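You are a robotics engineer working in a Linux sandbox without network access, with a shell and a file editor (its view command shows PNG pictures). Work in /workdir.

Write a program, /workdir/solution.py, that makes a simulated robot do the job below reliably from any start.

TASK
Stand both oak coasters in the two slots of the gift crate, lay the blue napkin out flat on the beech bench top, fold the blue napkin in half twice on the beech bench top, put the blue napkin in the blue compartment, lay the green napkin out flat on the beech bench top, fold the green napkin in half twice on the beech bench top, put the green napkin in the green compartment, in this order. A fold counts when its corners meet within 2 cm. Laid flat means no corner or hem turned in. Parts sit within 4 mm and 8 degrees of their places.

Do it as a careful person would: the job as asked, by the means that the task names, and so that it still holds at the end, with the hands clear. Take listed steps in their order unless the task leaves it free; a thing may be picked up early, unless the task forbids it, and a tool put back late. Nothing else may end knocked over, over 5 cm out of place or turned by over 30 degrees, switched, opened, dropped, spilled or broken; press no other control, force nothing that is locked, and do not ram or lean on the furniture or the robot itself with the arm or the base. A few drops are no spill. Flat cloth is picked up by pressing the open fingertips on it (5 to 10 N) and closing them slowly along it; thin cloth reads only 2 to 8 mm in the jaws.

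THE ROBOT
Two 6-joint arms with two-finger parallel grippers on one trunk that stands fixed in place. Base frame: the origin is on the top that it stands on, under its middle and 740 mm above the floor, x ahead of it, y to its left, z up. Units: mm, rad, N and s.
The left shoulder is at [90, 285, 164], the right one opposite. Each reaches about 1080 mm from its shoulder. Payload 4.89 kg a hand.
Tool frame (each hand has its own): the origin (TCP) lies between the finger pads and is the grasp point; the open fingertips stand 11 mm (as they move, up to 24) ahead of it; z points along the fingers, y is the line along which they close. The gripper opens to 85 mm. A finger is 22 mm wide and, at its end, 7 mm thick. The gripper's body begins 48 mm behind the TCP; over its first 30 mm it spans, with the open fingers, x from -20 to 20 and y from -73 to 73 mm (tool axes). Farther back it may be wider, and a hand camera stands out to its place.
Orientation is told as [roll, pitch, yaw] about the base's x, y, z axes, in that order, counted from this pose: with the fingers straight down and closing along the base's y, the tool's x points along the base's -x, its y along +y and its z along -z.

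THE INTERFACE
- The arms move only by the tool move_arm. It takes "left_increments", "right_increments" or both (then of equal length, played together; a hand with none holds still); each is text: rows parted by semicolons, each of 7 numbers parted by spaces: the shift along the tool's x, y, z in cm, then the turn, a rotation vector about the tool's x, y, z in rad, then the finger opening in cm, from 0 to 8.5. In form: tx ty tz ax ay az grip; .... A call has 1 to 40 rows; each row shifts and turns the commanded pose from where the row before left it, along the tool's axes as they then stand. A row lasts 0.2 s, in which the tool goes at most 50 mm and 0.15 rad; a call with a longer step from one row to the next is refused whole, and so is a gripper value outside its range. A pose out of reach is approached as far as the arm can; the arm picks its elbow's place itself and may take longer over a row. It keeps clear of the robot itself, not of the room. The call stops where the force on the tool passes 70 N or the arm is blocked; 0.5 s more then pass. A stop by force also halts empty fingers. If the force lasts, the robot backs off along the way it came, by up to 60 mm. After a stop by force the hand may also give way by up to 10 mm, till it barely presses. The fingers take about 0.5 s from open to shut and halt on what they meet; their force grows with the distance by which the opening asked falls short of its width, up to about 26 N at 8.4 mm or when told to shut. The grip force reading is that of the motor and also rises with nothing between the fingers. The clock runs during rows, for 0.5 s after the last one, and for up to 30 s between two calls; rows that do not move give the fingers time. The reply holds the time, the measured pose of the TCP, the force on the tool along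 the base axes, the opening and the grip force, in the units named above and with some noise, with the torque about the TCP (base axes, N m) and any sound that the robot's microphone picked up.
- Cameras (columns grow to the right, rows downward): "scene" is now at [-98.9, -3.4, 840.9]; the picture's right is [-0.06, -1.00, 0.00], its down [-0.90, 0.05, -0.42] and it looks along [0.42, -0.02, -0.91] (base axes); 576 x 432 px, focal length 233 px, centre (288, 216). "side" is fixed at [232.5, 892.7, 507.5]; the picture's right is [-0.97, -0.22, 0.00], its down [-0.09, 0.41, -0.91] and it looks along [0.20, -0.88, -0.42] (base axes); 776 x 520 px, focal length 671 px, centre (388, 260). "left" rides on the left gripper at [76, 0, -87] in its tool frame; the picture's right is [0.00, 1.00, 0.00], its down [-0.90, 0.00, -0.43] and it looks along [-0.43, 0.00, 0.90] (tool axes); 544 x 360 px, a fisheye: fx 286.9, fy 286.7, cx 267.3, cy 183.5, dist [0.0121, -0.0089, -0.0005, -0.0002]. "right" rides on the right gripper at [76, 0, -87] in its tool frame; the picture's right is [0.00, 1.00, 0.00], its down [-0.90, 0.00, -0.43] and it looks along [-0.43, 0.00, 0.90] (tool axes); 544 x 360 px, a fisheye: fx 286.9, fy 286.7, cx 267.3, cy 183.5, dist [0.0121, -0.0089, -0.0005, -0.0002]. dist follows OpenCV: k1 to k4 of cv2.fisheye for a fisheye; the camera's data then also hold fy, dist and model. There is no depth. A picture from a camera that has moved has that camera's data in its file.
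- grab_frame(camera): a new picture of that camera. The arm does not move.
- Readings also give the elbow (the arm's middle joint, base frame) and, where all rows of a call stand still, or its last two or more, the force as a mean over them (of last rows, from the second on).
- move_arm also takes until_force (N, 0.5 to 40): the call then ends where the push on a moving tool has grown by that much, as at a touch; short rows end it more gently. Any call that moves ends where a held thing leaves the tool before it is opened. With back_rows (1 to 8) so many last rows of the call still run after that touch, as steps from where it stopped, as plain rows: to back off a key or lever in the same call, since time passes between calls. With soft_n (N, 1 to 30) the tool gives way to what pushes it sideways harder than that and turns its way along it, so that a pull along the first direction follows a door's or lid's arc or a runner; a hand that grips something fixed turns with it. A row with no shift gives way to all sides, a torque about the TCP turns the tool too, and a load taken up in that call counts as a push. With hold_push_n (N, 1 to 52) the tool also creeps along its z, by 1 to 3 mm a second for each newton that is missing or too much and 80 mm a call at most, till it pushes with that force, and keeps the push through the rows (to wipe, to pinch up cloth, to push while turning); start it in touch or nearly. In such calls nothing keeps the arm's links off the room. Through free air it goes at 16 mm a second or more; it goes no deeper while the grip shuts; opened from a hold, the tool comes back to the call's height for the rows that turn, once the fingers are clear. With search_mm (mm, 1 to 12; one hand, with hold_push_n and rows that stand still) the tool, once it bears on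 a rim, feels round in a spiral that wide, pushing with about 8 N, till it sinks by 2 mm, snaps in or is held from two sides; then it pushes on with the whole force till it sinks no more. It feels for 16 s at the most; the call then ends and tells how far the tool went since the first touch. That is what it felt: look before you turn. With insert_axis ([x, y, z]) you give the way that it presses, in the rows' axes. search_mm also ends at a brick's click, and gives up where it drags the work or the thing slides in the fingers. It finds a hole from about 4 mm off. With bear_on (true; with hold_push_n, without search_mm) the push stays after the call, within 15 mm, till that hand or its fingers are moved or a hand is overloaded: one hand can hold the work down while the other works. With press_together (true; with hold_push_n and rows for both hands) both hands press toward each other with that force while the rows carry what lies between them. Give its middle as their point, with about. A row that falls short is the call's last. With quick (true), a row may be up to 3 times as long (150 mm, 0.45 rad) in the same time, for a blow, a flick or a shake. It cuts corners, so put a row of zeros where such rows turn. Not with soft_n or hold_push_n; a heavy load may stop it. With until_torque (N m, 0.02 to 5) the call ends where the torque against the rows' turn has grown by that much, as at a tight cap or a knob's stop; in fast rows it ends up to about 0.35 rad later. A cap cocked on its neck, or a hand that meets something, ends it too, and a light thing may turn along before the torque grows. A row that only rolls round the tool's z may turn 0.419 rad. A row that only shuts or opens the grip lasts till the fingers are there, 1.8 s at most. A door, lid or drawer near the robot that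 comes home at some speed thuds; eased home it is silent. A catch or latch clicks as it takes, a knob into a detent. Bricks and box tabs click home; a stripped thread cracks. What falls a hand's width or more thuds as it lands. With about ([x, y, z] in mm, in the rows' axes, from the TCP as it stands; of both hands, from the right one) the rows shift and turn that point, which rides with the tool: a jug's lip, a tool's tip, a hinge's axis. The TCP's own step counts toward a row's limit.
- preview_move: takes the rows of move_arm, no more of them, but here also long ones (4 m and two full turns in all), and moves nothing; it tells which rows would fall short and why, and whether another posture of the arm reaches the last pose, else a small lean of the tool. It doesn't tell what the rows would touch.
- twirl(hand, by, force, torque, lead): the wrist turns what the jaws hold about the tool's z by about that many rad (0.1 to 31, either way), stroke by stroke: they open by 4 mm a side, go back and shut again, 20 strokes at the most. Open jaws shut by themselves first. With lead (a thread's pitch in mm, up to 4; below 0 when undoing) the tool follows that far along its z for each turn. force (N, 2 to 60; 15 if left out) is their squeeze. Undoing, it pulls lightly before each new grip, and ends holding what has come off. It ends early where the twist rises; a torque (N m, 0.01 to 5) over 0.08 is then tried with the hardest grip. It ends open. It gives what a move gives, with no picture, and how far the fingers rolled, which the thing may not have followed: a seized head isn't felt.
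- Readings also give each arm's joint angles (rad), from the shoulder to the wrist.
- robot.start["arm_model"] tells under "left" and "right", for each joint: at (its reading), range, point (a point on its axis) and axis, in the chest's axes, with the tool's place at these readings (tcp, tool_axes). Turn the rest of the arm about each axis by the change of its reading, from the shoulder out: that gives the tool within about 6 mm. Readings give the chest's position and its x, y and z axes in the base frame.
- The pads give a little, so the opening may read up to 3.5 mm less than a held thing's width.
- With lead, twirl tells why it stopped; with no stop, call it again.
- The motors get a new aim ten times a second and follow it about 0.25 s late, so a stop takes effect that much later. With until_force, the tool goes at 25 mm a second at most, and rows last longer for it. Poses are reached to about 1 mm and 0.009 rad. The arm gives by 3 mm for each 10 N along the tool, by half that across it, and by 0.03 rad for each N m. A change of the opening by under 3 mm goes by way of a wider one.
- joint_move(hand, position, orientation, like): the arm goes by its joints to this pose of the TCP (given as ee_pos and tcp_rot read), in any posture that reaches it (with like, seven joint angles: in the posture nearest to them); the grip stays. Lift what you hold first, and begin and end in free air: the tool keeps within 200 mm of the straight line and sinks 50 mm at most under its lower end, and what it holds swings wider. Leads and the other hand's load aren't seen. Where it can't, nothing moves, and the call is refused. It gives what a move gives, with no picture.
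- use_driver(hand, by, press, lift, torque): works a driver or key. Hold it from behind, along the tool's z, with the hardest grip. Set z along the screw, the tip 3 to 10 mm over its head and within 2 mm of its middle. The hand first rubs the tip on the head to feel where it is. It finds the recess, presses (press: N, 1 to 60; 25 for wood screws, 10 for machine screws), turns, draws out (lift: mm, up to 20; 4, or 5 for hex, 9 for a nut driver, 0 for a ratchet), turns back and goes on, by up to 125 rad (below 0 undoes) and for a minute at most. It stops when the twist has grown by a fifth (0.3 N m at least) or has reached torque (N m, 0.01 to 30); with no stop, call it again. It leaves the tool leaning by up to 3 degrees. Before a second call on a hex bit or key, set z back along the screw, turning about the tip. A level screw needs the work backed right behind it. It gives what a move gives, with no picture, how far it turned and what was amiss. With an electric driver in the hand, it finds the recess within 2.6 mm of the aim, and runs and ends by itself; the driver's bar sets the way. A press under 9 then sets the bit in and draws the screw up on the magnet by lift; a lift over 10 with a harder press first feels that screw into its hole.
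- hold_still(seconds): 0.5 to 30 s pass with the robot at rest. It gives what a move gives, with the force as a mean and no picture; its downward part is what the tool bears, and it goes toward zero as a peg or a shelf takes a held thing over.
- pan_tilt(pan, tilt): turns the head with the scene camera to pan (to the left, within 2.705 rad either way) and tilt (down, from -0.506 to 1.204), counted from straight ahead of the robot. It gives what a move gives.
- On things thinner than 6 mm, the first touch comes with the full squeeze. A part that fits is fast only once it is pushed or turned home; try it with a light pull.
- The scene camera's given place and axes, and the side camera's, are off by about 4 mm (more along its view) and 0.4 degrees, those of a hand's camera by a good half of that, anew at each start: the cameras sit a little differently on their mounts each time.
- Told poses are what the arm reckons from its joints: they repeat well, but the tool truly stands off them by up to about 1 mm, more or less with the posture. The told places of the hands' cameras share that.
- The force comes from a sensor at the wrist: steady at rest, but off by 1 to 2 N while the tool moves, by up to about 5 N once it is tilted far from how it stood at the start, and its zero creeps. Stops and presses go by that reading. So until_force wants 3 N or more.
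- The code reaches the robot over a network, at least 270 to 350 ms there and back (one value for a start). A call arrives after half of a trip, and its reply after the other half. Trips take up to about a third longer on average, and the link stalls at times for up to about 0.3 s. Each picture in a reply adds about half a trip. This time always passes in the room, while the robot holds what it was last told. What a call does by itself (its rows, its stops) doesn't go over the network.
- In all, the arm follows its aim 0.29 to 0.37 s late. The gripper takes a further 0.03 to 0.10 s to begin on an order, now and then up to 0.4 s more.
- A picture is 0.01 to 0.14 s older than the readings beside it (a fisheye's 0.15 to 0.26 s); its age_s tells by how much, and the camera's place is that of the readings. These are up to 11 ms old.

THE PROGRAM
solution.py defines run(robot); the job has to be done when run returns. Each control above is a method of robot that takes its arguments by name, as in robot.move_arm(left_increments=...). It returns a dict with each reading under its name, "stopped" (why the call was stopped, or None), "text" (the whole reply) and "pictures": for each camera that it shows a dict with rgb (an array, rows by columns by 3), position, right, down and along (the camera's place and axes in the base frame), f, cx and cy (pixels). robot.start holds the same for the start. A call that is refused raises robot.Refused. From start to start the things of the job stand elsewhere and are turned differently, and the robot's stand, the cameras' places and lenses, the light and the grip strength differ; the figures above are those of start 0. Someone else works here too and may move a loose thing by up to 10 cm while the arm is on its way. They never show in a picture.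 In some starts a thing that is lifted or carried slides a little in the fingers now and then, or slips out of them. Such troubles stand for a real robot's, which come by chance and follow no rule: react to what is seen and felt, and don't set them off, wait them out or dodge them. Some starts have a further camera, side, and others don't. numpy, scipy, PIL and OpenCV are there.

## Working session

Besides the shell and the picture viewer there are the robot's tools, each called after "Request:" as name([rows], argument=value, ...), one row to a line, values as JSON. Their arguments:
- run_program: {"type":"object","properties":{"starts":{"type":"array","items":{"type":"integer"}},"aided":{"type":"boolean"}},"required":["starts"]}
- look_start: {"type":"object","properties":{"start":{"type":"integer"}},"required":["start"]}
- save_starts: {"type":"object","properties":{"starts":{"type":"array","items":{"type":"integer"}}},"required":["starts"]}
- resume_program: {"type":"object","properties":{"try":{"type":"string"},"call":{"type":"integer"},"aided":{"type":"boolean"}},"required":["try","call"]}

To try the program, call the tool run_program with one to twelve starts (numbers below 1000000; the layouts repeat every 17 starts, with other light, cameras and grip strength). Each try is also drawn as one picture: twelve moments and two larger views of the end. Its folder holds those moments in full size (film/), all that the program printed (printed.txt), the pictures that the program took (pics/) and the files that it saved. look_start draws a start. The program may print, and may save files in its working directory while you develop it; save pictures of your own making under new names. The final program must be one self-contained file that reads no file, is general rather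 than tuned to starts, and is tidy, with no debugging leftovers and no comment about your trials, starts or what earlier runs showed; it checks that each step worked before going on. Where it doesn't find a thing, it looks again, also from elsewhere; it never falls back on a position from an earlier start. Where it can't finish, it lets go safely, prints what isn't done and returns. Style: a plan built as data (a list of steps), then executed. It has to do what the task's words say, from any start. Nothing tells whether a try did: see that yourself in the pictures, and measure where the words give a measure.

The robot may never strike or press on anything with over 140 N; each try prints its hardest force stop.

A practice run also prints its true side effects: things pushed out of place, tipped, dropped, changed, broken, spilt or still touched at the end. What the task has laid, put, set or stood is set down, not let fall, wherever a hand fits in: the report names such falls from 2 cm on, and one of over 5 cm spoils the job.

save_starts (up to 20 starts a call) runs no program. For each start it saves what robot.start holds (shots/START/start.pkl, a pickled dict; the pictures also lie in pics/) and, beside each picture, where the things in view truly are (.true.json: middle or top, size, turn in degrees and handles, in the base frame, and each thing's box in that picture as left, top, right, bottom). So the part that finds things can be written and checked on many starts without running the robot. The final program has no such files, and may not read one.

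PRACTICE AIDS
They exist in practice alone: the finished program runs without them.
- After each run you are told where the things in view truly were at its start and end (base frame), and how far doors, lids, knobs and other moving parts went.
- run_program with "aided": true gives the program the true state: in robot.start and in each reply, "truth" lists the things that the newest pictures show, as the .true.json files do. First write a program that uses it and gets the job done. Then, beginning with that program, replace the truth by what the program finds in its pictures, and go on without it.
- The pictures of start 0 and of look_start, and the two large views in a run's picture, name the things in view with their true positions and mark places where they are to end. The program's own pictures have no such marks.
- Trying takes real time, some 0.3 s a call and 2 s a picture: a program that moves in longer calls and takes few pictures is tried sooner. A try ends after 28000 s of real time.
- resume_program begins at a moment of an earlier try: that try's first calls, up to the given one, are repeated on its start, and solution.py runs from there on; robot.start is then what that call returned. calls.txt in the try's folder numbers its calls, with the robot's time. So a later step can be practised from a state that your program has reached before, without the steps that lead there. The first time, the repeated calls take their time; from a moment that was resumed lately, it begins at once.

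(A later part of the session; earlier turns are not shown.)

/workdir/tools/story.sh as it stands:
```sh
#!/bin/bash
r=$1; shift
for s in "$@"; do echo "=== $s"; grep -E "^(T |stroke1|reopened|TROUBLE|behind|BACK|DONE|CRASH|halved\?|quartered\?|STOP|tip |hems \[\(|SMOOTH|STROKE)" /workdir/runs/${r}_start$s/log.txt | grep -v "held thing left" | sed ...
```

Request:
run_program(starts=[156,157,158,159,160,161,162,163,164,165,166,167], aided=true)

```text
start 156: the program ran to its end; ended at 228 s after 97 calls; force stops 3, the hardest at 80 N; side effects: none; picture: runs/060_start156/film.png
truly, at the start (base frame, mm): oak coaster middle [473.0, 341.0, 53.0], turned -27.0 degrees; oak coaster middle [498.0, 391.0, 53.0], turned -27.0 degrees; blue napkin middle [455.0, -378.0, 21.0], its own corners [[453.0, -402.0, 1.0], [529.0, -397.0, 2.0], [520.0, -364.0, 9.0], [360.0, -345.0, 1.0]], 23% lying open; beech bench top top [325.0, -125.0, 0.0], turned -90.0 degrees; blue compartment top [475.0, -233.0, 6.0], turned 0.0 degrees; green napkin middle [488.0, 168.0, 20.0], its own corners [[496.0, 161.0, 1.0], [556.0, 159.0, 10.0], [562.0, 140.0, 1.0], [394.0, 210.0, 12.0]], 21% lying open; green compartment top [475.0, -17.0, 6.0], turned 0.0 degrees; coaster holder middle [485.0, 366.0, 12.0], turned -27.0 degrees; plywood gift crate middle [475.0, -125.0, 18.0], turned 0.0 degrees; yellow t-shirt middle [270.0, 300.0, 33.0], its own corners (two of the hem, then the upper outer ends) [[306.0, 387.0, 2.0], [179.0, 286.0, 2.0], [253.0, 263.0, 1.0], [357.0, 339.0, 1.0]], the middle of its top edge [317.0, 230.0, 10.0], 21% lying open; folded teal t-shirt middle [522.0, -616.0, 30.0], turned -89.0 degrees
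truly, at the end (base frame, mm): oak coaster middle [369.0, 466.0, 5.0], turned 58.0 degrees; oak coaster middle [482.0, -17.0, 51.0], turned 4.0 degrees; blue napkin middle [455.0, -378.0, 21.0], its own corners [[453.0, -402.0, 1.0], [529.0, -397.0, 2.0], [520.0, -364.0, 9.0], [360.0, -345.0, 1.0]], 23% lying open; beech bench top top [325.0, -125.0, 0.0], turned -90.0 degrees; blue compartment top [475.0, -233.0, 6.0], turned 0.0 degrees; green napkin middle [488.0, 168.0, 20.0], its own corners [[496.0, 161.0, 1.0], [556.0, 159.0, 10.0], [562.0, 140.0, 1.0], [394.0, 210.0, 12.0]], 21% lying open; green compartment top [475.0, -17.0, 6.0], turned 0.0 degrees; yellow t-shirt middle [270.0, 300.0, 33.0], its own corners (two of the hem, then the upper outer ends) [[306.0, 387.0, 2.0], [179.0, 286.0, 2.0], [253.0, 263.0, 1.0], [357.0, 339.0, 1.0]], the middle of its top edge [317.0, 230.0, 10.0], 21% lying open; coaster holder middle [486.0, 368.0, 12.0], turned -28.0 degrees; plywood gift crate middle [475.0, -125.0, 18.0], turned 0.0 degrees; red t-shirt middle [270.0, -551.0, 34.0], its own corners (two of the hem, then the upper outer ends) [[357.0, -586.0, 2.0], [258.0, -459.0, 2.0], [233.0, -534.0, 1.0], [309.0, -637.0, 1.0]], the middle of its top edge [200.0, -597.0, 10.0], 21% lying open; light switch rocker middle [735.0, 200.0, 403.0], turned to 7.0 degrees (shut -7.0, open 7.0)
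truly, parts that move: door lever turns from 0 (shut) to 40 (open) degrees: -0 at the start, -0 to -0 on the way, -0 at the end; light switch rocker turns from -7 (shut) to 7 (open) degrees: 7 at the start, 7 to 7 on the way, 7 at the end
Not done: stand a coaster in the right slot; stand a coaster in the left slot; look the bench over; lay the blue napkin out flat; fold the blue napkin in half; fold the blue napkin in half again; put the blue napkin in its compartment; lay the green napkin out flat; fold the green napkin in half; fold the green napkin in half again; put the green napkin in its compartment

start 157: the program ran to its end; ended at 838 s after 359 calls; force stops 0; side effects: none; picture: runs/060_start157/film.png
truly, at the start (base frame, mm): oak coaster middle [464.0, 424.0, 53.0], turned -15.0 degrees; oak coaster middle [478.0, 478.0, 53.0], turned -15.0 degrees; blue napkin middle [455.0, -278.0, 21.0], its own corners [[453.0, -302.0, 1.0], [529.0, -297.0, 2.0], [520.0, -264.0, 9.0], [360.0, -245.0, 1.0]], 23% lying open; beech bench top top [325.0, -25.0, 0.0], turned -90.0 degrees; blue compartment top [475.0, -133.0, 6.0], turned 0.0 degrees; green napkin middle [470.0, 259.0, 15.0], its own corners [[475.0, 239.0, 1.0], [568.0, 272.0, 12.0], [528.0, 263.0, 48.0], [337.0, 266.0, 1.0]], 31% lying open; green compartment top [475.0, 83.0, 6.0], turned 0.0 degrees; plywood gift crate middle [475.0, -25.0, 18.0], turned 0.0 degrees; folded teal t-shirt middle [522.0, -516.0, 30.0], turned -89.0 degrees; folded teal t-shirt middle [525.0, -514.0, 10.0], turned -91.0 degrees
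truly, at the end (base frame, mm): oak coaster middle [476.0, -12.0, 51.0], turned 0.0 degrees; oak coaster middle [474.0, -37.0, 51.0], turned 0.0 degrees; blue napkin middle [220.0, -13.0, 4.0], its own corners [[86.0, -68.0, 1.0], [109.0, -49.0, 29.0], [354.0, -73.0, 5.0], [341.0, -70.0, 1.0]], 50% lying open; beech bench top top [325.0, -25.0, 0.0], turned -90.0 degrees; blue compartment top [475.0, -133.0, 6.0], turned 0.0 degrees; green napkin middle [470.0, 259.0, 15.0], its own corners [[475.0, 239.0, 1.0], [568.0, 272.0, 12.0], [528.0, 263.0, 48.0], [337.0, 266.0, 1.0]], 31% lying open; green compartment top [475.0, 83.0, 6.0], turned 0.0 degrees; yellow t-shirt middle [269.0, 402.0, 32.0], its own corners (two of the hem, then the upper outer ends) [[306.0, 487.0, 2.0], [179.0, 388.0, 2.0], [253.0, 363.0, 1.0], [357.0, 439.0, 1.0]], the middle of its top edge [317.0, 330.0, 13.0], 21% lying open; red t-shirt middle [270.0, -451.0, 34.0], its own corners (two of the hem, then the upper outer ends) [[357.0, -486.0, 2.0], [258.0, -359.0, 2.0], [233.0, -434.0, 1.0], [309.0, -537.0, 1.0]], the middle of its top edge [200.0, -497.0, 10.0], 21% lying open; coaster holder middle [471.0, 451.0, 12.0], turned -15.0 degrees; folded teal t-shirt middle [522.0, -516.0, 30.0], turned -89.0 degrees; folded teal t-shirt middle [525.0, -514.0, 10.0], turned -91.0 degrees; plywood gift crate middle [475.0, -25.0, 18.0], turned 0.0 degrees; light switch rocker middle [735.0, 300.0, 403.0], turned to 7.0 degrees (shut -7.0, open 7.0)
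truly, parts that move: light switch rocker turns from -7 (shut) to 7 (open) degrees: 7 at the start, 7 to 7 on the way, 7 at the end; door lever turns from 0 (shut) to 40 (open) degrees: -0 at the start, -0 to -0 on the way, -0 at the end
Not done: fold the blue napkin in half; fold the blue napkin in half again; put the blue napkin in its compartment; lay the green napkin out flat; fold the green napkin in half; fold the green napkin in half again; put the green napkin in its compartment

start 158: the program ran to its end; ended at 818 s after 337 calls; force stops 1, the hardest at 70 N; side effects: none; picture: runs/060_start158/film.png
truly, at the start (base frame, mm): oak coaster middle [466.0, 464.0, 53.0], turned -16.0 degrees; oak coaster middle [481.0, 518.0, 53.0], turned -16.0 degrees; blue napkin middle [455.0, -229.0, 21.0], its own corners [[453.0, -252.0, 1.0], [528.0, -247.0, 2.0], [520.0, -214.0, 9.0], [360.0, -195.0, 1.0]], 23% lying open; beech bench top top [325.0, 25.0, 0.0], turned -90.0 degrees; blue compartment top [475.0, -83.0, 6.0], turned 0.0 degrees; green napkin middle [491.0, 287.0, 16.0], its own corners [[479.0, 252.0, 1.0], [568.0, 334.0, 1.0], [537.0, 300.0, 23.0], [394.0, 321.0, 1.0]], 29% lying open; green compartment top [475.0, 133.0, 6.0], turned 0.0 degrees; door lever middle [772.0, 761.0, 281.0], turned to -0.0 degrees (shut 0.0, open 40.0); plywood gift crate middle [475.0, 25.0, 18.0], turned 0.0 degrees; door middle [772.0, 1050.0, 259.0], turned to 0.0 degrees (shut 0.0, open 100.0); coaster holder middle [473.0, 491.0, 12.0], turned -16.0 degrees; folded teal t-shirt middle [522.0, -466.0, 30.0], turned -90.0 degrees; folded teal t-shirt middle [525.0, -464.0, 10.0], turned -91.0 degrees
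truly, at the end (base frame, mm): oak coaster middle [479.0, 37.0, 51.0], turned 0.0 degrees; oak coaster middle [476.0, 12.0, 51.0], turned 0.0 degrees; blue napkin middle [466.0, -88.0, 11.0], its own corners [[528.0, -145.0, 15.0], [528.0, -146.0, 16.0], [520.0, -144.0, 7.0], [519.0, -147.0, 8.0]], 23% lying open; beech bench top top [325.0, 25.0, 0.0], turned -90.0 degrees; blue compartment top [476.0, -84.0, 6.0], turned 0.0 degrees; green napkin middle [469.0, 135.0, 11.0], its own corners [[523.0, 194.0, 20.0], [534.0, 187.0, 7.0], [526.0, 196.0, 12.0], [528.0, 189.0, 13.0]], 24% lying open; green compartment top [477.0, 133.0, 6.0], turned 0.0 degrees; red t-shirt middle [270.0, -401.0, 34.0], its own corners (two of the hem, then the upper outer ends) [[357.0, -436.0, 2.0], [258.0, -309.0, 2.0], [233.0, -384.0, 1.0], [309.0, -487.0, 1.0]], the middle of its top edge [200.0, -447.0, 10.0], 21% lying open; yellow t-shirt middle [270.0, 451.0, 33.0], its own corners (two of the hem, then the upper outer ends) [[306.0, 537.0, 2.0], [179.0, 437.0, 2.0], [253.0, 413.0, 1.0], [357.0, 489.0, 1.0]], the middle of its top edge [317.0, 380.0, 11.0], 21% lying open; folded teal t-shirt middle [522.0, -466.0, 30.0], turned -90.0 degrees; coaster holder middle [473.0, 491.0, 12.0], turned -16.0 degrees; folded teal t-shirt middle [525.0, -464.0, 10.0], turned -91.0 degrees; plywood gift crate middle [477.0, 24.0, 18.0], turned 0.0 degrees; light switch rocker middle [736.0, 350.0, 403.0], turned to 7.0 degrees (shut -7.0, open 7.0)
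truly, parts that move: door lever turns from 0 (shut) to 40 (open) degrees: -0 at the start, -0 to -0 on the way, -0 at the end; door turns from 0 (shut) to 100 (open) degrees: 0 at the start, 0 to 0 on the way, 0 at the end; light switch rocker turns from -7 (shut) to 7 (open) degrees: 7 at the start, 7 to 7 on the way, 7 at the end
All done.

start 159: the program ran to its end; ended at 780 s after 308 calls; force stops 0; side effects: none; picture: runs/060_start159/film.png
truly, at the start (base frame, mm): oak coaster middle [492.0, 460.0, 53.0], turned 24.0 degrees; oak coaster middle [469.0, 512.0, 53.0], turned 24.0 degrees; blue napkin middle [455.0, -279.0, 21.0], its own corners [[453.0, -302.0, 1.0], [528.0, -297.0, 2.0], [520.0, -264.0, 9.0], [360.0, -245.0, 1.0]], 23% lying open; beech bench top top [325.0, -25.0, 0.0], turned -90.0 degrees; blue compartment top [475.0, -133.0, 6.0], turned 0.0 degrees; green napkin middle [494.0, 255.0, 18.0], its own corners [[499.0, 240.0, 1.0], [571.0, 270.0, 2.0], [562.0, 234.0, 27.0], [448.0, 218.0, 8.0]], 18% lying open; green compartment top [475.0, 83.0, 6.0], turned 0.0 degrees; plywood gift crate middle [475.0, -25.0, 18.0], turned 0.0 degrees; yellow t-shirt middle [271.0, 400.0, 33.0], its own corners (two of the hem, then the upper outer ends) [[306.0, 487.0, 2.0], [179.0, 386.0, 2.0], [253.0, 363.0, 1.0], [357.0, 439.0, 1.0]], the middle of its top edge [317.0, 330.0, 10.0], 21% lying open; coaster holder middle [481.0, 486.0, 12.0], turned 24.0 degrees; folded teal t-shirt middle [522.0, -516.0, 30.0], turned -90.0 degrees
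truly, at the end (base frame, mm): oak coaster middle [476.0, -37.0, 51.0], turned 0.0 degrees; oak coaster middle [474.0, -13.0, 51.0], turned 0.0 degrees; blue napkin middle [471.0, -134.0, 11.0], its own corners [[538.0, -191.0, 11.0], [525.0, -194.0, 12.0], [530.0, -192.0, 7.0], [527.0, -193.0, 8.0]], 25% lying open; beech bench top top [325.0, -25.0, 0.0], turned -90.0 degrees; blue compartment top [475.0, -133.0, 6.0], turned 0.0 degrees; green napkin middle [469.0, 85.0, 10.0], its own corners [[531.0, 139.0, 8.0], [529.0, 140.0, 16.0], [528.0, 142.0, 14.0], [529.0, 142.0, 7.0]], 24% lying open; green compartment top [475.0, 83.0, 6.0], turned 0.0 degrees; yellow t-shirt middle [271.0, 400.0, 33.0], its own corners (two of the hem, then the upper outer ends) [[306.0, 487.0, 2.0], [179.0, 386.0, 2.0], [253.0, 363.0, 1.0], [357.0, 439.0, 1.0]], the middle of its top edge [317.0, 330.0, 10.0], 21% lying open; red t-shirt middle [270.0, -451.0, 34.0], its own corners (two of the hem, then the upper outer ends) [[357.0, -486.0, 2.0], [258.0, -359.0, 2.0], [233.0, -434.0, 1.0], [309.0, -537.0, 1.0]], the middle of its top edge [200.0, -497.0, 10.0], 21% lying open; coaster holder middle [481.0, 485.0, 12.0], turned 24.0 degrees; folded teal t-shirt middle [522.0, -516.0, 30.0], turned -90.0 degrees; folded teal t-shirt middle [525.0, -514.0, 10.0], turned -91.0 degrees; plywood gift crate middle [475.0, -25.0, 18.0], turned 0.0 degrees; light switch rocker middle [736.0, 300.0, 403.0], turned to 7.0 degrees (shut -7.0, open 7.0)
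truly, parts that move: light switch rocker turns from -7 (shut) to 7 (open) degrees: 7 at the start, 7 to 7 on the way, 7 at the end; door lever turns from 0 (shut) to 40 (open) degrees: -0 at the start, -0 to -0 on the way, -0 at the end
All done.

start 160: the program ran to its end; ended at 839 s after 345 calls; force stops 1, the hardest at 70 N; side effects: none; picture: runs/060_start160/film.png
truly, at the start (base frame, mm): oak coaster middle [607.0, 344.0, 53.0], turned -2.0 degrees; oak coaster middle [609.0, 400.0, 53.0], turned -2.0 degrees; blue napkin middle [455.0, -279.0, 21.0], its own corners [[453.0, -302.0, 1.0], [528.0, -297.0, 2.0], [520.0, -264.0, 9.0], [360.0, -245.0, 1.0]], 23% lying open; beech bench top top [325.0, -25.0, 0.0], turned -90.0 degrees; blue compartment top [475.0, -133.0, 6.0], turned 0.0 degrees; green napkin middle [478.0, 249.0, 13.0], its own corners [[502.0, 227.0, 1.0], [565.0, 269.0, 11.0], [560.0, 286.0, 4.0], [340.0, 278.0, 1.0]], 39% lying open; green compartment top [475.0, 83.0, 6.0], turned 0.0 degrees; light switch rocker middle [736.0, 300.0, 403.0], turned to 7.0 degrees (shut -7.0, open 7.0); plywood gift crate middle [475.0, -25.0, 18.0], turned 0.0 degrees; coaster holder middle [608.0, 372.0, 12.0], turned -2.0 degrees; folded teal t-shirt middle [522.0, -516.0, 30.0], turned -90.0 degrees; folded teal t-shirt middle [525.0, -514.0, 10.0], turned -91.0 degrees
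truly, at the end (base frame, mm): oak coaster middle [473.0, -12.0, 51.0], turned 0.0 degrees; oak coaster middle [473.0, -37.0, 51.0], turned 0.0 degrees; blue napkin middle [463.0, -138.0, 11.0], its own corners [[525.0, -200.0, 10.0], [522.0, -191.0, 11.0], [514.0, -196.0, 7.0], [514.0, -197.0, 7.0]], 23% lying open; beech bench top top [325.0, -25.0, 0.0], turned -90.0 degrees; blue compartment top [475.0, -133.0, 6.0], turned 0.0 degrees; green napkin middle [225.0, -72.0, 2.0], its own corners [[100.0, -196.0, 1.0], [350.0, -197.0, 5.0], [351.0, 45.0, 1.0], [119.0, 32.0, 1.0]], 96% lying open; green compartment top [475.0, 83.0, 6.0], turned 0.0 degrees; yellow t-shirt middle [271.0, 400.0, 33.0], its own corners (two of the hem, then the upper outer ends) [[306.0, 487.0, 2.0], [179.0, 386.0, 2.0], [253.0, 363.0, 1.0], [357.0, 439.0, 1.0]], the middle of its top edge [317.0, 329.0, 10.0], 21% lying open; red t-shirt middle [270.0, -451.0, 34.0], its own corners (two of the hem, then the upper outer ends) [[357.0, -486.0, 2.0], [258.0, -359.0, 2.0], [233.0, -434.0, 1.0], [309.0, -537.0, 1.0]], the middle of its top edge [200.0, -497.0, 10.0], 21% lying open; folded teal t-shirt middle [522.0, -516.0, 30.0], turned -90.0 degrees; coaster holder middle [608.0, 372.0, 12.0], turned -2.0 degrees; folded teal t-shirt middle [525.0, -514.0, 10.0], turned -91.0 degrees; plywood gift crate middle [475.0, -25.0, 18.0], turned 0.0 degrees; light switch rocker middle [736.0, 300.0, 403.0], turned to 7.0 degrees (shut -7.0, open 7.0)
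truly, parts that move: light switch rocker turns from -7 (shut) to 7 (open) degrees: 7 at the start, 7 to 7 on the way, 7 at the end; door lever turns from 0 (shut) to 40 (open) degrees: -0 at the start, -0 to -0 on the way, -0 at the end
Not done: lay the green napkin out flat; fold the green napkin in half; fold the green napkin in half again; put the green napkin in its compartment

start 161: the program ran to its end; ended at 831 s after 350 calls; force stops 0; side effects: none; picture: runs/060_start161/film.png
truly, at the start (base frame, mm): oak coaster middle [510.0, 306.0, 53.0], turned 0.0 degrees; oak coaster middle [511.0, 362.0, 53.0], turned 0.0 degrees; blue napkin middle [455.0, -379.0, 21.0], its own corners [[453.0, -402.0, 1.0], [528.0, -397.0, 2.0], [520.0, -364.0, 9.0], [360.0, -345.0, 1.0]], 23% lying open; beech bench top top [325.0, -125.0, 0.0], turned -90.0 degrees; blue compartment top [475.0, -233.0, 6.0], turned 0.0 degrees; green napkin middle [479.0, 169.0, 22.0], its own corners [[479.0, 156.0, 2.0], [544.0, 190.0, 21.0], [539.0, 153.0, 41.0], [401.0, 159.0, 3.0]], 17% lying open; green compartment top [475.0, -17.0, 6.0], turned 0.0 degrees; light switch rocker middle [736.0, 200.0, 403.0], turned to 7.0 degrees (shut -7.0, open 7.0); plywood gift crate middle [475.0, -125.0, 18.0], turned 0.0 degrees; coaster holder middle [510.0, 334.0, 12.0], turned 0.0 degrees; yellow t-shirt middle [271.0, 300.0, 33.0], its own corners (two of the hem, then the upper outer ends) [[306.0, 387.0, 2.0], [179.0, 286.0, 2.0], [253.0, 263.0, 1.0], [357.0, 339.0, 1.0]], the middle of its top edge [317.0, 229.0, 10.0], 21% lying open
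truly, at the end (base frame, mm): oak coaster middle [474.0, -113.0, 51.0], turned 0.0 degrees; oak coaster middle [473.0, -138.0, 51.0], turned 0.0 degrees; blue napkin middle [474.0, -239.0, 11.0], its own corners [[513.0, -303.0, 12.0], [523.0, -308.0, 7.0], [515.0, -316.0, 7.0], [521.0, -303.0, 18.0]], 25% lying open; beech bench top top [325.0, -125.0, 0.0], turned -90.0 degrees; blue compartment top [475.0, -234.0, 6.0], turned 0.0 degrees; green napkin middle [304.0, 4.0, 3.0], its own corners [[369.0, 67.0, 6.0], [359.0, 49.0, 2.0], [344.0, 70.0, 1.0], [346.0, 68.0, 2.0]], 28% lying open; green compartment top [475.0, -17.0, 6.0], turned 0.0 degrees; yellow t-shirt middle [271.0, 300.0, 33.0], its own corners (two of the hem, then the upper outer ends) [[306.0, 387.0, 2.0], [179.0, 286.0, 2.0], [253.0, 263.0, 1.0], [357.0, 339.0, 1.0]], the middle of its top edge [317.0, 229.0, 10.0], 21% lying open; coaster holder middle [510.0, 333.0, 12.0], turned 0.0 degrees; plywood gift crate middle [475.0, -126.0, 18.0], turned 0.0 degrees; red t-shirt middle [270.0, -551.0, 34.0], its own corners (two of the hem, then the upper outer ends) [[357.0, -586.0, 2.0], [258.0, -459.0, 2.0], [233.0, -534.0, 1.0], [309.0, -637.0, 1.0]], the middle of its top edge [200.0, -597.0, 10.0], 21% lying open; light switch rocker middle [736.0, 200.0, 403.0], turned to 7.0 degrees (shut -7.0, open 7.0)
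truly, parts that move: light switch rocker turns from -7 (shut) to 7 (open) degrees: 7 at the start, 7 to 7 on the way, 7 at the end; door lever turns from 0 (shut) to 40 (open) degrees: -0 at the start, -0 to -0 on the way, -0 at the end
Not done: lay the green napkin out flat; fold the green napkin in half; fold the green napkin in half again; put the green napkin in its compartment

start 162: the program ran to its end; ended at 847 s after 364 calls; force stops 1, the hardest at 70 N; side effects: none; picture: runs/060_start162/film.png
truly, at the start (base frame, mm): oak coaster middle [468.0, 382.0, 53.0], turned -5.0 degrees; oak coaster middle [473.0, 438.0, 53.0], turned -5.0 degrees; blue napkin middle [455.0, -279.0, 21.0], its own corners [[453.0, -302.0, 1.0], [528.0, -297.0, 2.0], [520.0, -264.0, 9.0], [360.0, -245.0, 1.0]], 23% lying open; beech bench top top [325.0, -25.0, 0.0], turned -90.0 degrees; blue compartment top [475.0, -133.0, 6.0], turned 0.0 degrees; green napkin middle [489.0, 275.0, 16.0], its own corners [[471.0, 253.0, 10.0], [571.0, 287.0, 3.0], [556.0, 305.0, 6.0], [357.0, 273.0, 2.0]], 31% lying open; green compartment top [475.0, 83.0, 6.0], turned 0.0 degrees; light switch rocker middle [736.0, 300.0, 403.0], turned to 7.0 degrees (shut -7.0, open 7.0); plywood gift crate middle [475.0, -25.0, 18.0], turned 0.0 degrees; coaster holder middle [470.0, 410.0, 12.0], turned -5.0 degrees; yellow t-shirt middle [271.0, 400.0, 33.0], its own corners (two of the hem, then the upper outer ends) [[306.0, 487.0, 2.0], [179.0, 386.0, 2.0], [253.0, 363.0, 1.0], [357.0, 439.0, 1.0]], the middle of its top edge [317.0, 329.0, 10.0], 21% lying open; folded teal t-shirt middle [522.0, -516.0, 30.0], turned -90.0 degrees; folded teal t-shirt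 middle [525.0, -514.0, 10.0], turned -91.0 degrees
truly, at the end (base frame, mm): oak coaster middle [474.0, -13.0, 51.0], turned 0.0 degrees; oak coaster middle [474.0, -37.0, 51.0], turned 0.0 degrees; blue napkin middle [472.0, -131.0, 10.0], its own corners [[524.0, -68.0, 8.0], [528.0, -73.0, 7.0], [526.0, -71.0, 11.0], [539.0, -74.0, 7.0]], 25% lying open; beech bench top top [325.0, -25.0, 0.0], turned -90.0 degrees; blue compartment top [475.0, -133.0, 6.0], turned 0.0 degrees; green napkin middle [241.0, -68.0, 2.0], its own corners [[113.0, 47.0, 1.0], [119.0, -202.0, 1.0], [373.0, -186.0, 1.0], [357.0, 66.0, 5.0]], 97% lying open; green compartment top [475.0, 83.0, 6.0], turned 0.0 degrees; yellow t-shirt middle [271.0, 400.0, 33.0], its own corners (two of the hem, then the upper outer ends) [[306.0, 487.0, 2.0], [179.0, 386.0, 2.0], [253.0, 363.0, 1.0], [357.0, 439.0, 1.0]], the middle of its top edge [317.0, 329.0, 10.0], 21% lying open; red t-shirt middle [270.0, -451.0, 34.0], its own corners (two of the hem, then the upper outer ends) [[357.0, -486.0, 2.0], [258.0, -359.0, 2.0], [233.0, -434.0, 1.0], [309.0, -537.0, 1.0]], the middle of its top edge [200.0, -497.0, 10.0], 21% lying open; coaster holder middle [471.0, 412.0, 12.0], turned -5.0 degrees; folded teal t-shirt middle [522.0, -516.0, 30.0], turned -90.0 degrees; folded teal t-shirt middle [525.0, -514.0, 10.0], turned -91.0 degrees; plywood gift crate middle [475.0, -25.0, 18.0], turned 0.0 degrees; light switch rocker middle [736.0, 300.0, 403.0], turned to 7.0 degrees (shut -7.0, open 7.0)
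truly, parts that move: light switch rocker turns from -7 (shut) to 7 (open) degrees: 7 at the start, 7 to 7 on the way, 7 at the end; door lever turns from 0 (shut) to 40 (open) degrees: -0 at the start, -0 to -0 on the way, -0 at the end
Not done: lay the green napkin out flat; fold the green napkin in half; fold the green napkin in half again; put the green napkin in its compartment

start 163: the program ran to its end; ended at 854 s after 355 calls; force stops 0; side effects: none; picture: runs/060_start163/film.png
truly, at the start (base frame, mm): oak coaster middle [592.0, 317.0, 53.0], turned -8.0 degrees; oak coaster middle [600.0, 372.0, 53.0], turned -8.0 degrees; blue napkin middle [455.0, -379.0, 21.0], its own corners [[453.0, -402.0, 1.0], [528.0, -397.0, 2.0], [520.0, -364.0, 9.0], [360.0, -345.0, 1.0]], 23% lying open; beech bench top top [325.0, -125.0, 0.0], turned -90.0 degrees; blue compartment top [475.0, -233.0, 6.0], turned 0.0 degrees; green napkin middle [494.0, 185.0, 22.0], its own corners [[496.0, 163.0, 4.0], [580.0, 159.0, 1.0], [552.0, 153.0, 52.0], [403.0, 256.0, 1.0]], 22% lying open; green compartment top [475.0, -17.0, 6.0], turned 0.0 degrees; light switch rocker middle [736.0, 200.0, 403.0], turned to 7.0 degrees (shut -7.0, open 7.0); coaster holder middle [596.0, 344.0, 12.0], turned -8.0 degrees; plywood gift crate middle [475.0, -125.0, 18.0], turned 0.0 degrees; folded teal t-shirt middle [522.0, -616.0, 30.0], turned -90.0 degrees; folded teal t-shirt middle [525.0, -614.0, 10.0], turned -91.0 degrees; red t-shirt middle [270.0, -551.0, 34.0], its own corners (two of the hem, then the upper outer ends) [[357.0, -586.0, 2.0], [258.0, -459.0, 2.0], [233.0, -534.0, 1.0], [309.0, -637.0, 1.0]], the middle of its top edge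 [200.0, -597.0, 10.0], 21% lying open; yellow t-shirt middle [271.0, 300.0, 33.0], its own corners (two of the hem, then the upper outer ends) [[306.0, 387.0, 2.0], [179.0, 286.0, 2.0], [253.0, 263.0, 1.0], [357.0, 339.0, 1.0]], the middle of its top edge [317.0, 229.0, 10.0], 21% lying open
truly, at the end (base frame, mm): oak coaster middle [475.0, -112.0, 51.0], turned 0.0 degrees; oak coaster middle [474.0, -137.0, 51.0], turned 0.0 degrees; blue napkin middle [467.0, -235.0, 10.0], its own corners [[524.0, -293.0, 19.0], [521.0, -295.0, 23.0], [530.0, -290.0, 7.0], [528.0, -295.0, 8.0]], 25% lying open; beech bench top top [325.0, -125.0, 0.0], turned -90.0 degrees; blue compartment top [475.0, -233.0, 6.0], turned 0.0 degrees; green napkin middle [223.0, -74.0, 2.0], its own corners [[346.0, -196.0, 11.0], [348.0, 50.0, 6.0], [96.0, 39.0, 2.0], [100.0, -195.0, 1.0]], 96% lying open; green compartment top [475.0, -17.0, 6.0], turned 0.0 degrees; yellow t-shirt middle [271.0, 300.0, 33.0], its own corners (two of the hem, then the upper outer ends) [[306.0, 387.0, 2.0], [179.0, 286.0, 2.0], [253.0, 263.0, 1.0], [357.0, 339.0, 1.0]], the middle of its top edge [317.0, 229.0, 10.0], 21% lying open; plywood gift crate middle [475.0, -125.0, 18.0], turned 0.0 degrees; red t-shirt middle [270.0, -551.0, 34.0], its own corners (two of the hem, then the upper outer ends) [[357.0, -586.0, 2.0], [258.0, -459.0, 2.0], [233.0, -534.0, 1.0], [309.0, -637.0, 1.0]], the middle of its top edge [200.0, -597.0, 10.0], 21% lying open; coaster holder middle [596.0, 344.0, 12.0], turned -8.0 degrees; light switch rocker middle [736.0, 200.0, 403.0], turned to 7.0 degrees (shut -7.0, open 7.0)
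truly, parts that move: light switch rocker turns from -7 (shut) to 7 (open) degrees: 7 at the start, 7 to 7 on the way, 7 at the end; door lever turns from 0 (shut) to 40 (open) degrees: -0 at the start, -0 to -0 on the way, -0 at the end
Not done: lay the green napkin out flat; fold the green napkin in half; fold the green napkin in half again; put the green napkin in its compartment

start 164: the program ran to its end; ended at 840 s after 357 calls; force stops 0; side effects: none; picture: runs/060_start164/film.png
truly, at the start (base frame, mm): oak coaster middle [536.0, 483.0, 53.0], turned -30.0 degrees; oak coaster middle [564.0, 531.0, 53.0], turned -30.0 degrees; blue napkin middle [455.0, -229.0, 21.0], its own corners [[453.0, -252.0, 1.0], [528.0, -247.0, 2.0], [520.0, -214.0, 9.0], [360.0, -195.0, 1.0]], 23% lying open; beech bench top top [325.0, 25.0, 0.0], turned -90.0 degrees; blue compartment top [475.0, -83.0, 6.0], turned 0.0 degrees; green napkin middle [494.0, 305.0, 18.0], its own corners [[484.0, 291.0, 1.0], [560.0, 274.0, 1.0], [576.0, 318.0, 4.0], [365.0, 326.0, 1.0]], 29% lying open; green compartment top [475.0, 133.0, 6.0], turned 0.0 degrees; plywood gift crate middle [475.0, 25.0, 18.0], turned 0.0 degrees; door lever middle [772.0, 761.0, 281.0], turned to -0.0 degrees (shut 0.0, open 40.0); door middle [772.0, 1050.0, 259.0], turned to 0.0 degrees (shut 0.0, open 100.0); coaster holder middle [550.0, 507.0, 12.0], turned -30.0 degrees; folded teal t-shirt middle [522.0, -466.0, 30.0], turned -90.0 degrees; folded teal t-shirt middle [525.0, -464.0, 10.0], turned -91.0 degrees
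truly, at the end (base frame, mm): oak coaster middle [477.0, 37.0, 51.0], turned 0.0 degrees; oak coaster middle [474.0, 13.0, 51.0], turned 0.0 degrees; blue napkin middle [220.0, 72.0, 2.0], its own corners [[353.0, 191.0, 1.0], [102.0, 188.0, 1.0], [91.0, -46.0, 6.0], [303.0, -26.0, 1.0]], 93% lying open; beech bench top top [325.0, 25.0, 0.0], turned -90.0 degrees; blue compartment top [475.0, -84.0, 6.0], turned 0.0 degrees; green napkin middle [494.0, 305.0, 18.0], its own corners [[484.0, 291.0, 1.0], [560.0, 274.0, 1.0], [576.0, 318.0, 4.0], [365.0, 326.0, 1.0]], 29% lying open; green compartment top [475.0, 133.0, 6.0], turned 0.0 degrees; red t-shirt middle [270.0, -401.0, 34.0], its own corners (two of the hem, then the upper outer ends) [[357.0, -436.0, 2.0], [258.0, -309.0, 2.0], [233.0, -384.0, 1.0], [309.0, -487.0, 1.0]], the middle of its top edge [200.0, -447.0, 10.0], 21% lying open; yellow t-shirt middle [270.0, 451.0, 33.0], its own corners (two of the hem, then the upper outer ends) [[306.0, 537.0, 2.0], [179.0, 437.0, 2.0], [253.0, 413.0, 1.0], [357.0, 489.0, 1.0]], the middle of its top edge [317.0, 380.0, 11.0], 21% lying open; folded teal t-shirt middle [522.0, -466.0, 30.0], turned -90.0 degrees; folded teal t-shirt middle [525.0, -464.0, 10.0], turned -91.0 degrees; plywood gift crate middle [475.0, 25.0, 18.0], turned 0.0 degrees; light switch rocker middle [736.0, 350.0, 403.0], turned to 7.0 degrees (shut -7.0, open 7.0); coaster holder middle [549.0, 505.0, 12.0], turned -30.0 degrees
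truly, parts that move: door lever turns from 0 (shut) to 40 (open) degrees: -0 at the start, -0 to -0 on the way, -0 at the end; door turns from 0 (shut) to 100 (open) degrees: 0 at the start, 0 to 0 on the way, 0 at the end; light switch rocker turns from -7 (shut) to 7 (open) degrees: 7 at the start, 7 to 7 on the way, 7 at the end
Not done: lay the blue napkin out flat; fold the blue napkin in half; fold the blue napkin in half again; put the blue napkin in its compartment; lay the green napkin out flat; fold the green napkin in half; fold the green napkin in half again; put the green napkin in its compartment

start 165: the program ran to its end; ended at 837 s after 359 calls; force stops 0; side effects: none; picture: runs/060_start165/film.png
truly, at the start (base frame, mm): oak coaster middle [457.0, 336.0, 53.0], turned 4.0 degrees; oak coaster middle [453.0, 391.0, 53.0], turned 4.0 degrees; blue napkin middle [455.0, -379.0, 21.0], its own corners [[453.0, -402.0, 1.0], [528.0, -397.0, 2.0], [520.0, -364.0, 9.0], [360.0, -345.0, 1.0]], 23% lying open; beech bench top top [325.0, -125.0, 0.0], turned -90.0 degrees; blue compartment top [475.0, -233.0, 6.0], turned 0.0 degrees; green napkin middle [457.0, 177.0, 19.0], its own corners [[486.0, 165.0, 1.0], [541.0, 153.0, 20.0], [522.0, 159.0, 40.0], [357.0, 215.0, 1.0]], 20% lying open; green compartment top [475.0, -17.0, 6.0], turned 0.0 degrees; light switch rocker middle [736.0, 200.0, 403.0], turned to 7.0 degrees (shut -7.0, open 7.0); plywood gift crate middle [475.0, -125.0, 18.0], turned 0.0 degrees; folded teal t-shirt middle [522.0, -616.0, 30.0], turned -90.0 degrees; folded teal t-shirt middle [525.0, -614.0, 10.0], turned -91.0 degrees; coaster holder middle [455.0, 364.0, 12.0], turned 4.0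 degrees; red t-shirt middle [270.0, -551.0, 34.0], its own corners (two of the hem, then the upper outer ends) [[357.0, -586.0, 2.0], [258.0, -459.0, 2.0], [233.0, -534.0, 1.0], [309.0, -637.0, 1.0]], the middle of its top edge [200.0, -597.0, 10.0], 21% lying open; yellow t-shirt middle [271.0, 300.0, 33.0], its own corners (two of the hem, then the upper outer ends) [[306.0, 387.0, 2.0], [179.0, 286.0, 2.0], [253.0, 263.0, 1.0], [357.0, 339.0, 1.0]], the middle of its top edge [317.0, 229.0, 10.0], 21% lying open
truly, at the end (base frame, mm): oak coaster middle [474.0, -137.0, 51.0], turned 0.0 degrees; oak coaster middle [473.0, -112.0, 51.0], turned 0.0 degrees; blue napkin middle [144.0, 3.0, 4.0], its own corners [[141.0, -176.0, 1.0], [258.0, 37.0, 1.0], [96.0, 167.0, 16.0], [224.0, -24.0, 6.0]], 52% lying open; beech bench top top [325.0, -125.0, 0.0], turned -90.0 degrees; blue compartment top [475.0, -233.0, 6.0], turned 0.0 degrees; green napkin middle [457.0, 177.0, 19.0], its own corners [[486.0, 165.0, 1.0], [541.0, 153.0, 20.0], [522.0, 159.0, 40.0], [357.0, 215.0, 1.0]], 20% lying open; green compartment top [475.0, -17.0, 6.0], turned 0.0 degrees; yellow t-shirt middle [271.0, 300.0, 33.0], its own corners (two of the hem, then the upper outer ends) [[306.0, 387.0, 2.0], [179.0, 286.0, 2.0], [253.0, 263.0, 1.0], [357.0, 339.0, 1.0]], the middle of its top edge [317.0, 229.0, 10.0], 21% lying open; coaster holder middle [455.0, 363.0, 12.0], turned 4.0 degrees; plywood gift crate middle [475.0, -125.0, 18.0], turned 0.0 degrees; red t-shirt middle [270.0, -551.0, 34.0], its own corners (two of the hem, then the upper outer ends) [[357.0, -586.0, 2.0], [258.0, -459.0, 2.0], [233.0, -534.0, 1.0], [309.0, -637.0, 1.0]], the middle of its top edge [200.0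, -597.0, 10.0], 21% lying open; light switch rocker middle [736.0, 200.0, 403.0], turned to 7.0 degrees (shut -7.0, open 7.0)
truly, parts that move: light switch rocker turns from -7 (shut) to 7 (open) degrees: 7 at the start, 7 to 7 on the way, 7 at the end; door lever turns from 0 (shut) to 40 (open) degrees: -0 at the start, -0 to -0 on the way, -0 at the end
Not done: lay the blue napkin out flat; fold the blue napkin in half; fold the blue napkin in half again; put the blue napkin in its compartment; lay the green napkin out flat; fold the green napkin in half; fold the green napkin in half again; put the green napkin in its compartment

start 166: the program ran to its end; ended at 836 s after 341 calls; force stops 0; side effects: none; picture: runs/060_start166/film.png
truly, at the start (base frame, mm): oak coaster middle [597.0, 323.0, 53.0], turned 32.0 degrees; oak coaster middle [567.0, 371.0, 53.0], turned 32.0 degrees; blue napkin middle [455.0, -379.0, 21.0], its own corners [[453.0, -402.0, 1.0], [528.0, -397.0, 2.0], [520.0, -364.0, 9.0], [360.0, -345.0, 1.0]], 23% lying open; beech bench top top [325.0, -125.0, 0.0], turned -90.0 degrees; blue compartment top [475.0, -233.0, 6.0], turned 0.0 degrees; green napkin middle [484.0, 156.0, 19.0], its own corners [[474.0, 151.0, 1.0], [578.0, 165.0, 2.0], [534.0, 169.0, 29.0], [357.0, 148.0, 1.0]], 24% lying open; green compartment top [475.0, -17.0, 6.0], turned 0.0 degrees; light switch rocker middle [736.0, 200.0, 403.0], turned to 7.0 degrees (shut -7.0, open 7.0); plywood gift crate middle [475.0, -125.0, 18.0], turned 0.0 degrees; coaster holder middle [582.0, 347.0, 12.0], turned 32.0 degrees; yellow t-shirt middle [271.0, 300.0, 33.0], its own corners (two of the hem, then the upper outer ends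) [[306.0, 387.0, 2.0], [179.0, 286.0, 2.0], [253.0, 263.0, 1.0], [357.0, 339.0, 1.0]], the middle of its top edge [317.0, 229.0, 10.0], 21% lying open; folded teal t-shirt middle [522.0, -616.0, 30.0], turned -90.0 degrees; folded teal t-shirt middle [525.0, -614.0, 10.0], turned -91.0 degrees
truly, at the end (base frame, mm): oak coaster middle [476.0, -113.0, 51.0], turned 0.0 degrees; oak coaster middle [474.0, -137.0, 51.0], turned 0.0 degrees; blue napkin middle [475.0, -233.0, 12.0], its own corners [[536.0, -289.0, 18.0], [520.0, -298.0, 16.0], [542.0, -290.0, 7.0], [537.0, -275.0, 11.0]], 25% lying open; beech bench top top [325.0, -125.0, 0.0], turned -90.0 degrees; blue compartment top [475.0, -234.0, 6.0], turned 0.0 degrees; green napkin middle [470.0, -10.0, 11.0], its own corners [[526.0, 50.0, 7.0], [513.0, 62.0, 23.0], [511.0, 66.0, 22.0], [523.0, 43.0, 13.0]], 24% lying open; green compartment top [475.0, -17.0, 6.0], turned 0.0 degrees; yellow t-shirt middle [271.0, 300.0, 33.0], its own corners (two of the hem, then the upper outer ends) [[306.0, 387.0, 2.0], [179.0, 286.0, 2.0], [253.0, 263.0, 1.0], [357.0, 339.0, 1.0]], the middle of its top edge [317.0, 229.0, 10.0], 21% lying open; plywood gift crate middle [475.0, -125.0, 18.0], turned 0.0 degrees; red t-shirt middle [270.0, -551.0, 34.0], its own corners (two of the hem, then the upper outer ends) [[357.0, -586.0, 2.0], [258.0, -459.0, 2.0], [233.0, -534.0, 1.0], [309.0, -637.0, 1.0]], the middle of its top edge [200.0, -597.0, 10.0], 21% lying open; coaster holder middle [581.0, 348.0, 12.0], turned 32.0 degrees; light switch rocker middle [736.0, 200.0, 403.0], turned to 7.0 degrees (shut -7.0, open 7.0)
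truly, parts that move: light switch rocker turns from -7 (shut) to 7 (open) degrees: 7 at the start, 7 to 7 on the way, 7 at the end; door lever turns from 0 (shut) to 40 (open) degrees: -0 at the start, -0 to -0 on the way, -0 at the end
Not done: put the green napkin in its compartment

start 167: the program ran to its end; ended at 736 s after 310 calls; force stops 0; side effects: none; picture: runs/060_start167/film.png
truly, at the start (base frame, mm): oak coaster middle [501.0, 441.0, 53.0], turned -13.0 degrees; oak coaster middle [514.0, 496.0, 53.0], turned -13.0 degrees; blue napkin middle [455.0, -279.0, 21.0], its own corners [[453.0, -302.0, 1.0], [528.0, -297.0, 2.0], [520.0, -264.0, 9.0], [360.0, -245.0, 1.0]], 23% lying open; beech bench top top [325.0, -25.0, 0.0], turned -90.0 degrees; blue compartment top [475.0, -133.0, 6.0], turned 0.0 degrees; green napkin middle [502.0, 255.0, 17.0], its own corners [[501.0, 241.0, 1.0], [591.0, 247.0, 1.0], [552.0, 258.0, 30.0], [377.0, 274.0, 1.0]], 21% lying open; green compartment top [475.0, 83.0, 6.0], turned 0.0 degrees; plywood gift crate middle [475.0, -25.0, 18.0], turned 0.0 degrees; door lever middle [772.0, 711.0, 281.0], turned to -0.0 degrees (shut 0.0, open 40.0); door middle [772.0, 1000.0, 259.0], turned to 0.0 degrees (shut 0.0, open 100.0)
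truly, at the end (base frame, mm): oak coaster middle [475.0, -13.0, 51.0], turned 0.0 degrees; oak coaster middle [474.0, -38.0, 51.0], turned 0.0 degrees; blue napkin middle [470.0, -135.0, 11.0], its own corners [[541.0, -193.0, 7.0], [524.0, -196.0, 10.0], [528.0, -190.0, 7.0], [525.0, -192.0, 7.0]], 25% lying open; beech bench top top [325.0, -25.0, 0.0], turned -90.0 degrees; blue compartment top [475.0, -134.0, 6.0], turned 0.0 degrees; green napkin middle [476.0, 84.0, 12.0], its own corners [[551.0, 141.0, 9.0], [530.0, 140.0, 17.0], [533.0, 139.0, 20.0], [538.0, 122.0, 8.0]], 25% lying open; green compartment top [475.0, 83.0, 6.0], turned 0.0 degrees; yellow t-shirt middle [269.0, 402.0, 32.0], its own corners (two of the hem, then the upper outer ends) [[306.0, 487.0, 2.0], [179.0, 388.0, 2.0], [253.0, 363.0, 1.0], [357.0, 439.0, 1.0]], the middle of its top edge [317.0, 330.0, 13.0], 21% lying open; red t-shirt middle [270.0, -451.0, 34.0], its own corners (two of the hem, then the upper outer ends) [[357.0, -486.0, 2.0], [258.0, -359.0, 2.0], [233.0, -434.0, 1.0], [309.0, -537.0, 1.0]], the middle of its top edge [200.0, -497.0, 10.0], 21% lying open; coaster holder middle [509.0, 471.0, 12.0], turned -13.0 degrees; folded teal t-shirt middle [522.0, -516.0, 30.0], turned -90.0 degrees; folded teal t-shirt middle [525.0, -514.0, 10.0], turned -91.0 degrees; plywood gift crate middle [475.0, -25.0, 18.0], turned 0.0 degrees; light switch rocker middle [736.0, 300.0, 403.0], turned to 7.0 degrees (shut -7.0, open 7.0)
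truly, parts that move: door lever turns from 0 (shut) to 40 (open) degrees: -0 at the start, -0 to -0 on the way, -0 at the end; door turns from 0 (shut) to 100 (open) degrees: 0 at the start, 0 to 0 on the way, 0 at the end; light switch rocker turns from -7 (shut) to 7 (open) degrees: 7 at the start, 7 to 7 on the way, 7 at the end
All done.
```

```bash
cd /workdir; SKIP="stroke1\|reopened\|T rel\|T raised" bash tools/story.sh 060 157 158 159 160 161 162 2>&1 | cut -c1-200 | head -330
```

```text
=== 157
DONE look the bench over t 121.0
SHmkmHmkHmkmSHmkmDONE lay out flat t 804.6
T flat [[106,186,5],[123,-47,23],[357,184,1],[367,-68,4]] gap 364
T halved [[86,-68,1],[109,-49,29],[341,-70,1],[354,-73,5]] gap 268
=== 158
DONE look the bench over t 139.0
SHmDONE lay out flat t 287.6
T flat [[102,201,1],[104,-48,5],[356,195,1],[353,-59,5]] gap 361
T halved [[98,-75,1],[103,-71,6],[355,-69,1],[355,-71,6]] gap 257
halved? [-3. 1.8 4.4 0.1] [2.3 2. ] [3.9 3.6 1. 3.9]
behind 0
T swept [[343,-75,13],[334,-73,13],[352,-72,1],[352,-74,6]] gap 22
T swept [[378,-77,7],[370,-78,8],[362,-74,1],[363,-77,2]] gap 17
quartered? [7.4 1.7 4.8 0.6] [4.7 4.9 4.9 2.2]
T regripped [[380,-76,8],[374,-76,8],[366,-72,1],[367,-75,2]] gap 16
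T hanging [[636,-147,72],[635,-146,77],[613,-141,74],[623,-143,78]] gap 24
T landed [[529,-146,17],[527,-145,16],[521,-144,7],[519,-146,8]] gap 13
T stowed [[528,-146,16],[528,-145,15],[520,-144,7],[519,-147,8]] gap 12
DONE put in its compartment t 426.4
SHmDONE lay out flat t 671.8
T flat [[109,-206,1],[108,35,2],[361,-194,1],[353,57,9]] gap 359
T halved [[94,71,1],[108,70,4],[350,71,1],[357,70,8]] gap 263
halved? [ 4.9 1.2 -14.1 2.8] [12. 1.4] [2.2 4.8 6.5 6.5]
STOP stopped in row 15 (right hand): the force on the tool passed its limit at 70 N (the readings are from after the sto
behind 24
T swept [[355,74,11],[363,71,7],[355,75,1],[363,74,6]] gap 11
T swept [[363,71,14],[365,69,7],[357,73,1],[365,72,6]] gap 14
quartered? [-0.8 -2.1 -0.2 -0.3] [2.3 2.3 2.1 2.2]
T regripped [[367,70,14],[369,67,6],[361,72,1],[369,70,6]] gap 14
T hanging [[632,198,77],[625,191,71],[607,178,58],[625,192,70]] gap 37
T landed [[524,194,20],[528,189,12],[535,187,7],[526,196,12]] gap 18
T stowed [[523,194,20],[528,189,13],[534,187,7],[526,196,12]] gap 18
DONE put in its compartment t 811.7
=== 159
DONE look the bench over t 137.7
SHmDONE lay out flat t 282.7
T flat [[99,200,1],[99,-47,10],[354,196,1],[348,-60,1]] gap 360
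T halved [[95,-74,1],[99,-70,11],[354,-71,1],[351,-72,1]] gap 259
halved? [-5.3 3.1 1.7 2.1] [5. 1.9] [4.7 4.7 1.6 2.2]
behind 0
T swept [[357,-76,6],[363,-75,1],[346,-77,1],[344,-77,2]] gap 19
T swept [[361,-77,4],[365,-75,1],[347,-77,1],[345,-78,1]] gap 20
quartered? [8.6 1.5 6.3 0.8] [6.6 6.6 4.1 2.4]
T regripped [[363,-76,6],[374,-75,3],[357,-78,1],[356,-78,2]] gap 18
T hanging [[637,-193,71],[637,-190,60],[618,-190,63],[626,-190,67]] gap 21
T landed [[527,-193,13],[539,-191,12],[532,-192,7],[528,-192,8]] gap 12
T stowed [[525,-194,12],[538,-191,11],[530,-192,7],[527,-193,8]] gap 13
DONE put in its compartment t 426.5
SHmkmDONE lay out flat t 631.9
T flat [[102,-194,2],[100,52,5],[356,-177,1],[353,67,2]] gap 362
T halved [[94,70,1],[99,72,7],[349,67,2],[355,68,3]] gap 261
halved? [ 5.7 2.2 -6.3 -1.1] [7.7 3.2] [1.6 5.3 6. 6. ]
behind 0
T swept [[366,63,20],[370,71,10],[365,71,1],[372,71,1]] gap 21
T swept [[378,71,7],[380,71,5],[370,70,1],[377,71,1]] gap 11
quartered? [ 0.7 1.3 3.4 -0.4] [3.3 3.7 3.7 2.1]
T regripped [[383,70,8],[384,70,6],[375,69,1],[382,70,1]] gap 11
T hanging [[629,136,67],[622,137,64],[612,127,58],[618,135,61]] gap 21
T landed [[530,140,16],[530,142,14],[533,139,8],[531,142,7]] gap 9
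T stowed [[529,140,16],[528,142,14],[531,139,8],[529,142,7]] gap 9
DONE put in its compartment t 773.7
=== 160
DONE look the bench over t 113.3
SHmDONE lay out flat t 258.6
T flat [[103,194,1],[103,-55,1],[355,196,2],[354,-57,1]] gap 356
T halved [[99,-73,1],[99,-74,2],[354,-68,1],[351,-72,1]] gap 255
halved? [-1.4 1.8 0.5 -0.2] [3.3 1.9] [4.7 4.7 1.1 2.9]
STOP stopped in row 18 (left hand): the force on the tool passed its limit at 70 N (the readings are from after the stop
behind 0
T swept [[358,-60,5],[367,-70,10],[357,-64,1],[357,-68,1]] gap 15
T swept [[374,-61,3],[374,-72,3],[360,-66,1],[360,-69,1]] gap 16
quartered? [0.4 8.1 2.5 3.2] [1.8 8.8 8.8 4.1]
T regripped [[377,-62,3],[379,-70,2],[366,-65,1],[365,-68,1]] gap 14
T hanging [[622,-189,76],[621,-199,74],[605,-193,77],[610,-194,79]] gap 17
T landed [[524,-191,11],[526,-201,10],[516,-196,7],[514,-197,7]] gap 13
T stowed [[522,-191,11],[525,-200,10],[514,-196,7],[514,-197,7]] gap 12
DONE put in its compartment t 400.1
SHTROUBLE lay out flat the left hand lost its hold
SHmkmHmk
=== 161
DONE look the bench over t 160.1
SHmkmHmDONE lay out flat t 448.7
T flat [[101,179,4],[109,-73,1],[355,183,1],[354,-73,1]] gap 357
T halved [[93,-71,1],[102,-75,6],[349,-72,1],[351,-73,1]] gap 258
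halved? [-6.2 -2.2 -0.6 0.4] [7. 3.8] [4.6 3.9 1.3 4.6]
behind 0
T swept [[356,-73,8],[361,-74,10],[354,-79,1],[356,-79,1]] gap 12
T swept [[352,-78,5],[361,-76,11],[356,-81,1],[359,-81,1]] gap 12
quartered? [5.1 0.9 1.4 1.2] [3.8 3.8 1.4 2.4]
T regripped [[338,-91,5],[347,-91,10],[341,-95,1],[344,-96,1]] gap 12
T hanging [[639,-297,82],[627,-299,73],[600,-299,66],[602,-310,83]] gap 42
T landed [[515,-304,15],[519,-303,18],[524,-308,7],[514,-316,7]] gap 18
T stowed [[513,-303,12],[521,-303,18],[523,-308,7],[515,-316,7]] gap 18
DONE put in its compartment t 590.9
SHmDONE lay out flat t 732.9
T flat [[99,-201,1],[104,41,7],[346,-201,2],[350,44,1]] gap 351
T halved [[96,67,1],[105,72,9],[347,70,1],[351,66,2]] gap 255
halved? [ 4.9 1.8 -2.9 1.5] [3.3 4.9] [2.8 8.2 9.2 9.2]
behind 0
T swept [[361,46,4],[367,66,10],[344,69,1],[346,68,2]] gap 29
T swept [[359,49,2],[369,67,6],[344,70,1],[346,68,2]] gap 26
quartered? [ 4.1 4.9 2.4 13.1] [4. 3. 4.5 4.5]
BACK from fold in half again
=== 162
DONE look the bench over t 136.9
SHmDONE lay out flat t 279.7
T flat [[100,-190,3],[103,55,5],[355,-195,2],[355,60,2]] gap 357
T halved [[98,72,1],[101,71,7],[356,70,1],[354,73,3]] gap 258
halved? [ 1.5 -0.4 -3.9 1.2] [5.1 3.2] [1.9 3.3 3.5 3.5]
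STOP stopped in row 13 (left hand): the force on the tool passed its limit at 70 N (the readings are from after the stop
behind 12
T swept [[353,74,7],[371,75,1],[352,74,1],[352,75,2]] gap 19
T swept [[359,76,6],[372,78,1],[353,75,1],[353,76,2]] gap 19
quartered? [ 3.6 10.7 4.5 6.2] [3. 9.6 9.6 4.1]
T regripped [[363,74,5],[375,75,1],[357,74,1],[357,75,2]] gap 18
T hanging [[625,-66,75],[619,-72,56],[614,-78,64],[621,-68,71]] gap 21
T landed [[528,-72,11],[541,-74,7],[529,-73,7],[525,-68,8]] gap 17
T stowed [[526,-71,11],[539,-74,7],[528,-73,7],[524,-68,8]] gap 16
DONE put in its compartment t 415.0
SHmkDONE lay out flat t 607.0
T flat [[118,-220,1],[110,23,9],[353,-223,1],[356,22,7]] gap 346
T halved [[113,87,1],[92,56,9],[363,58,1],[340,66,8]] gap 271
halved? [ -1.2 -2.9 -17.3 5.2] [17.2 9.2] [ 8.3 16.4 16.4 13.5]
BACK from fold in half
SHmkm
```

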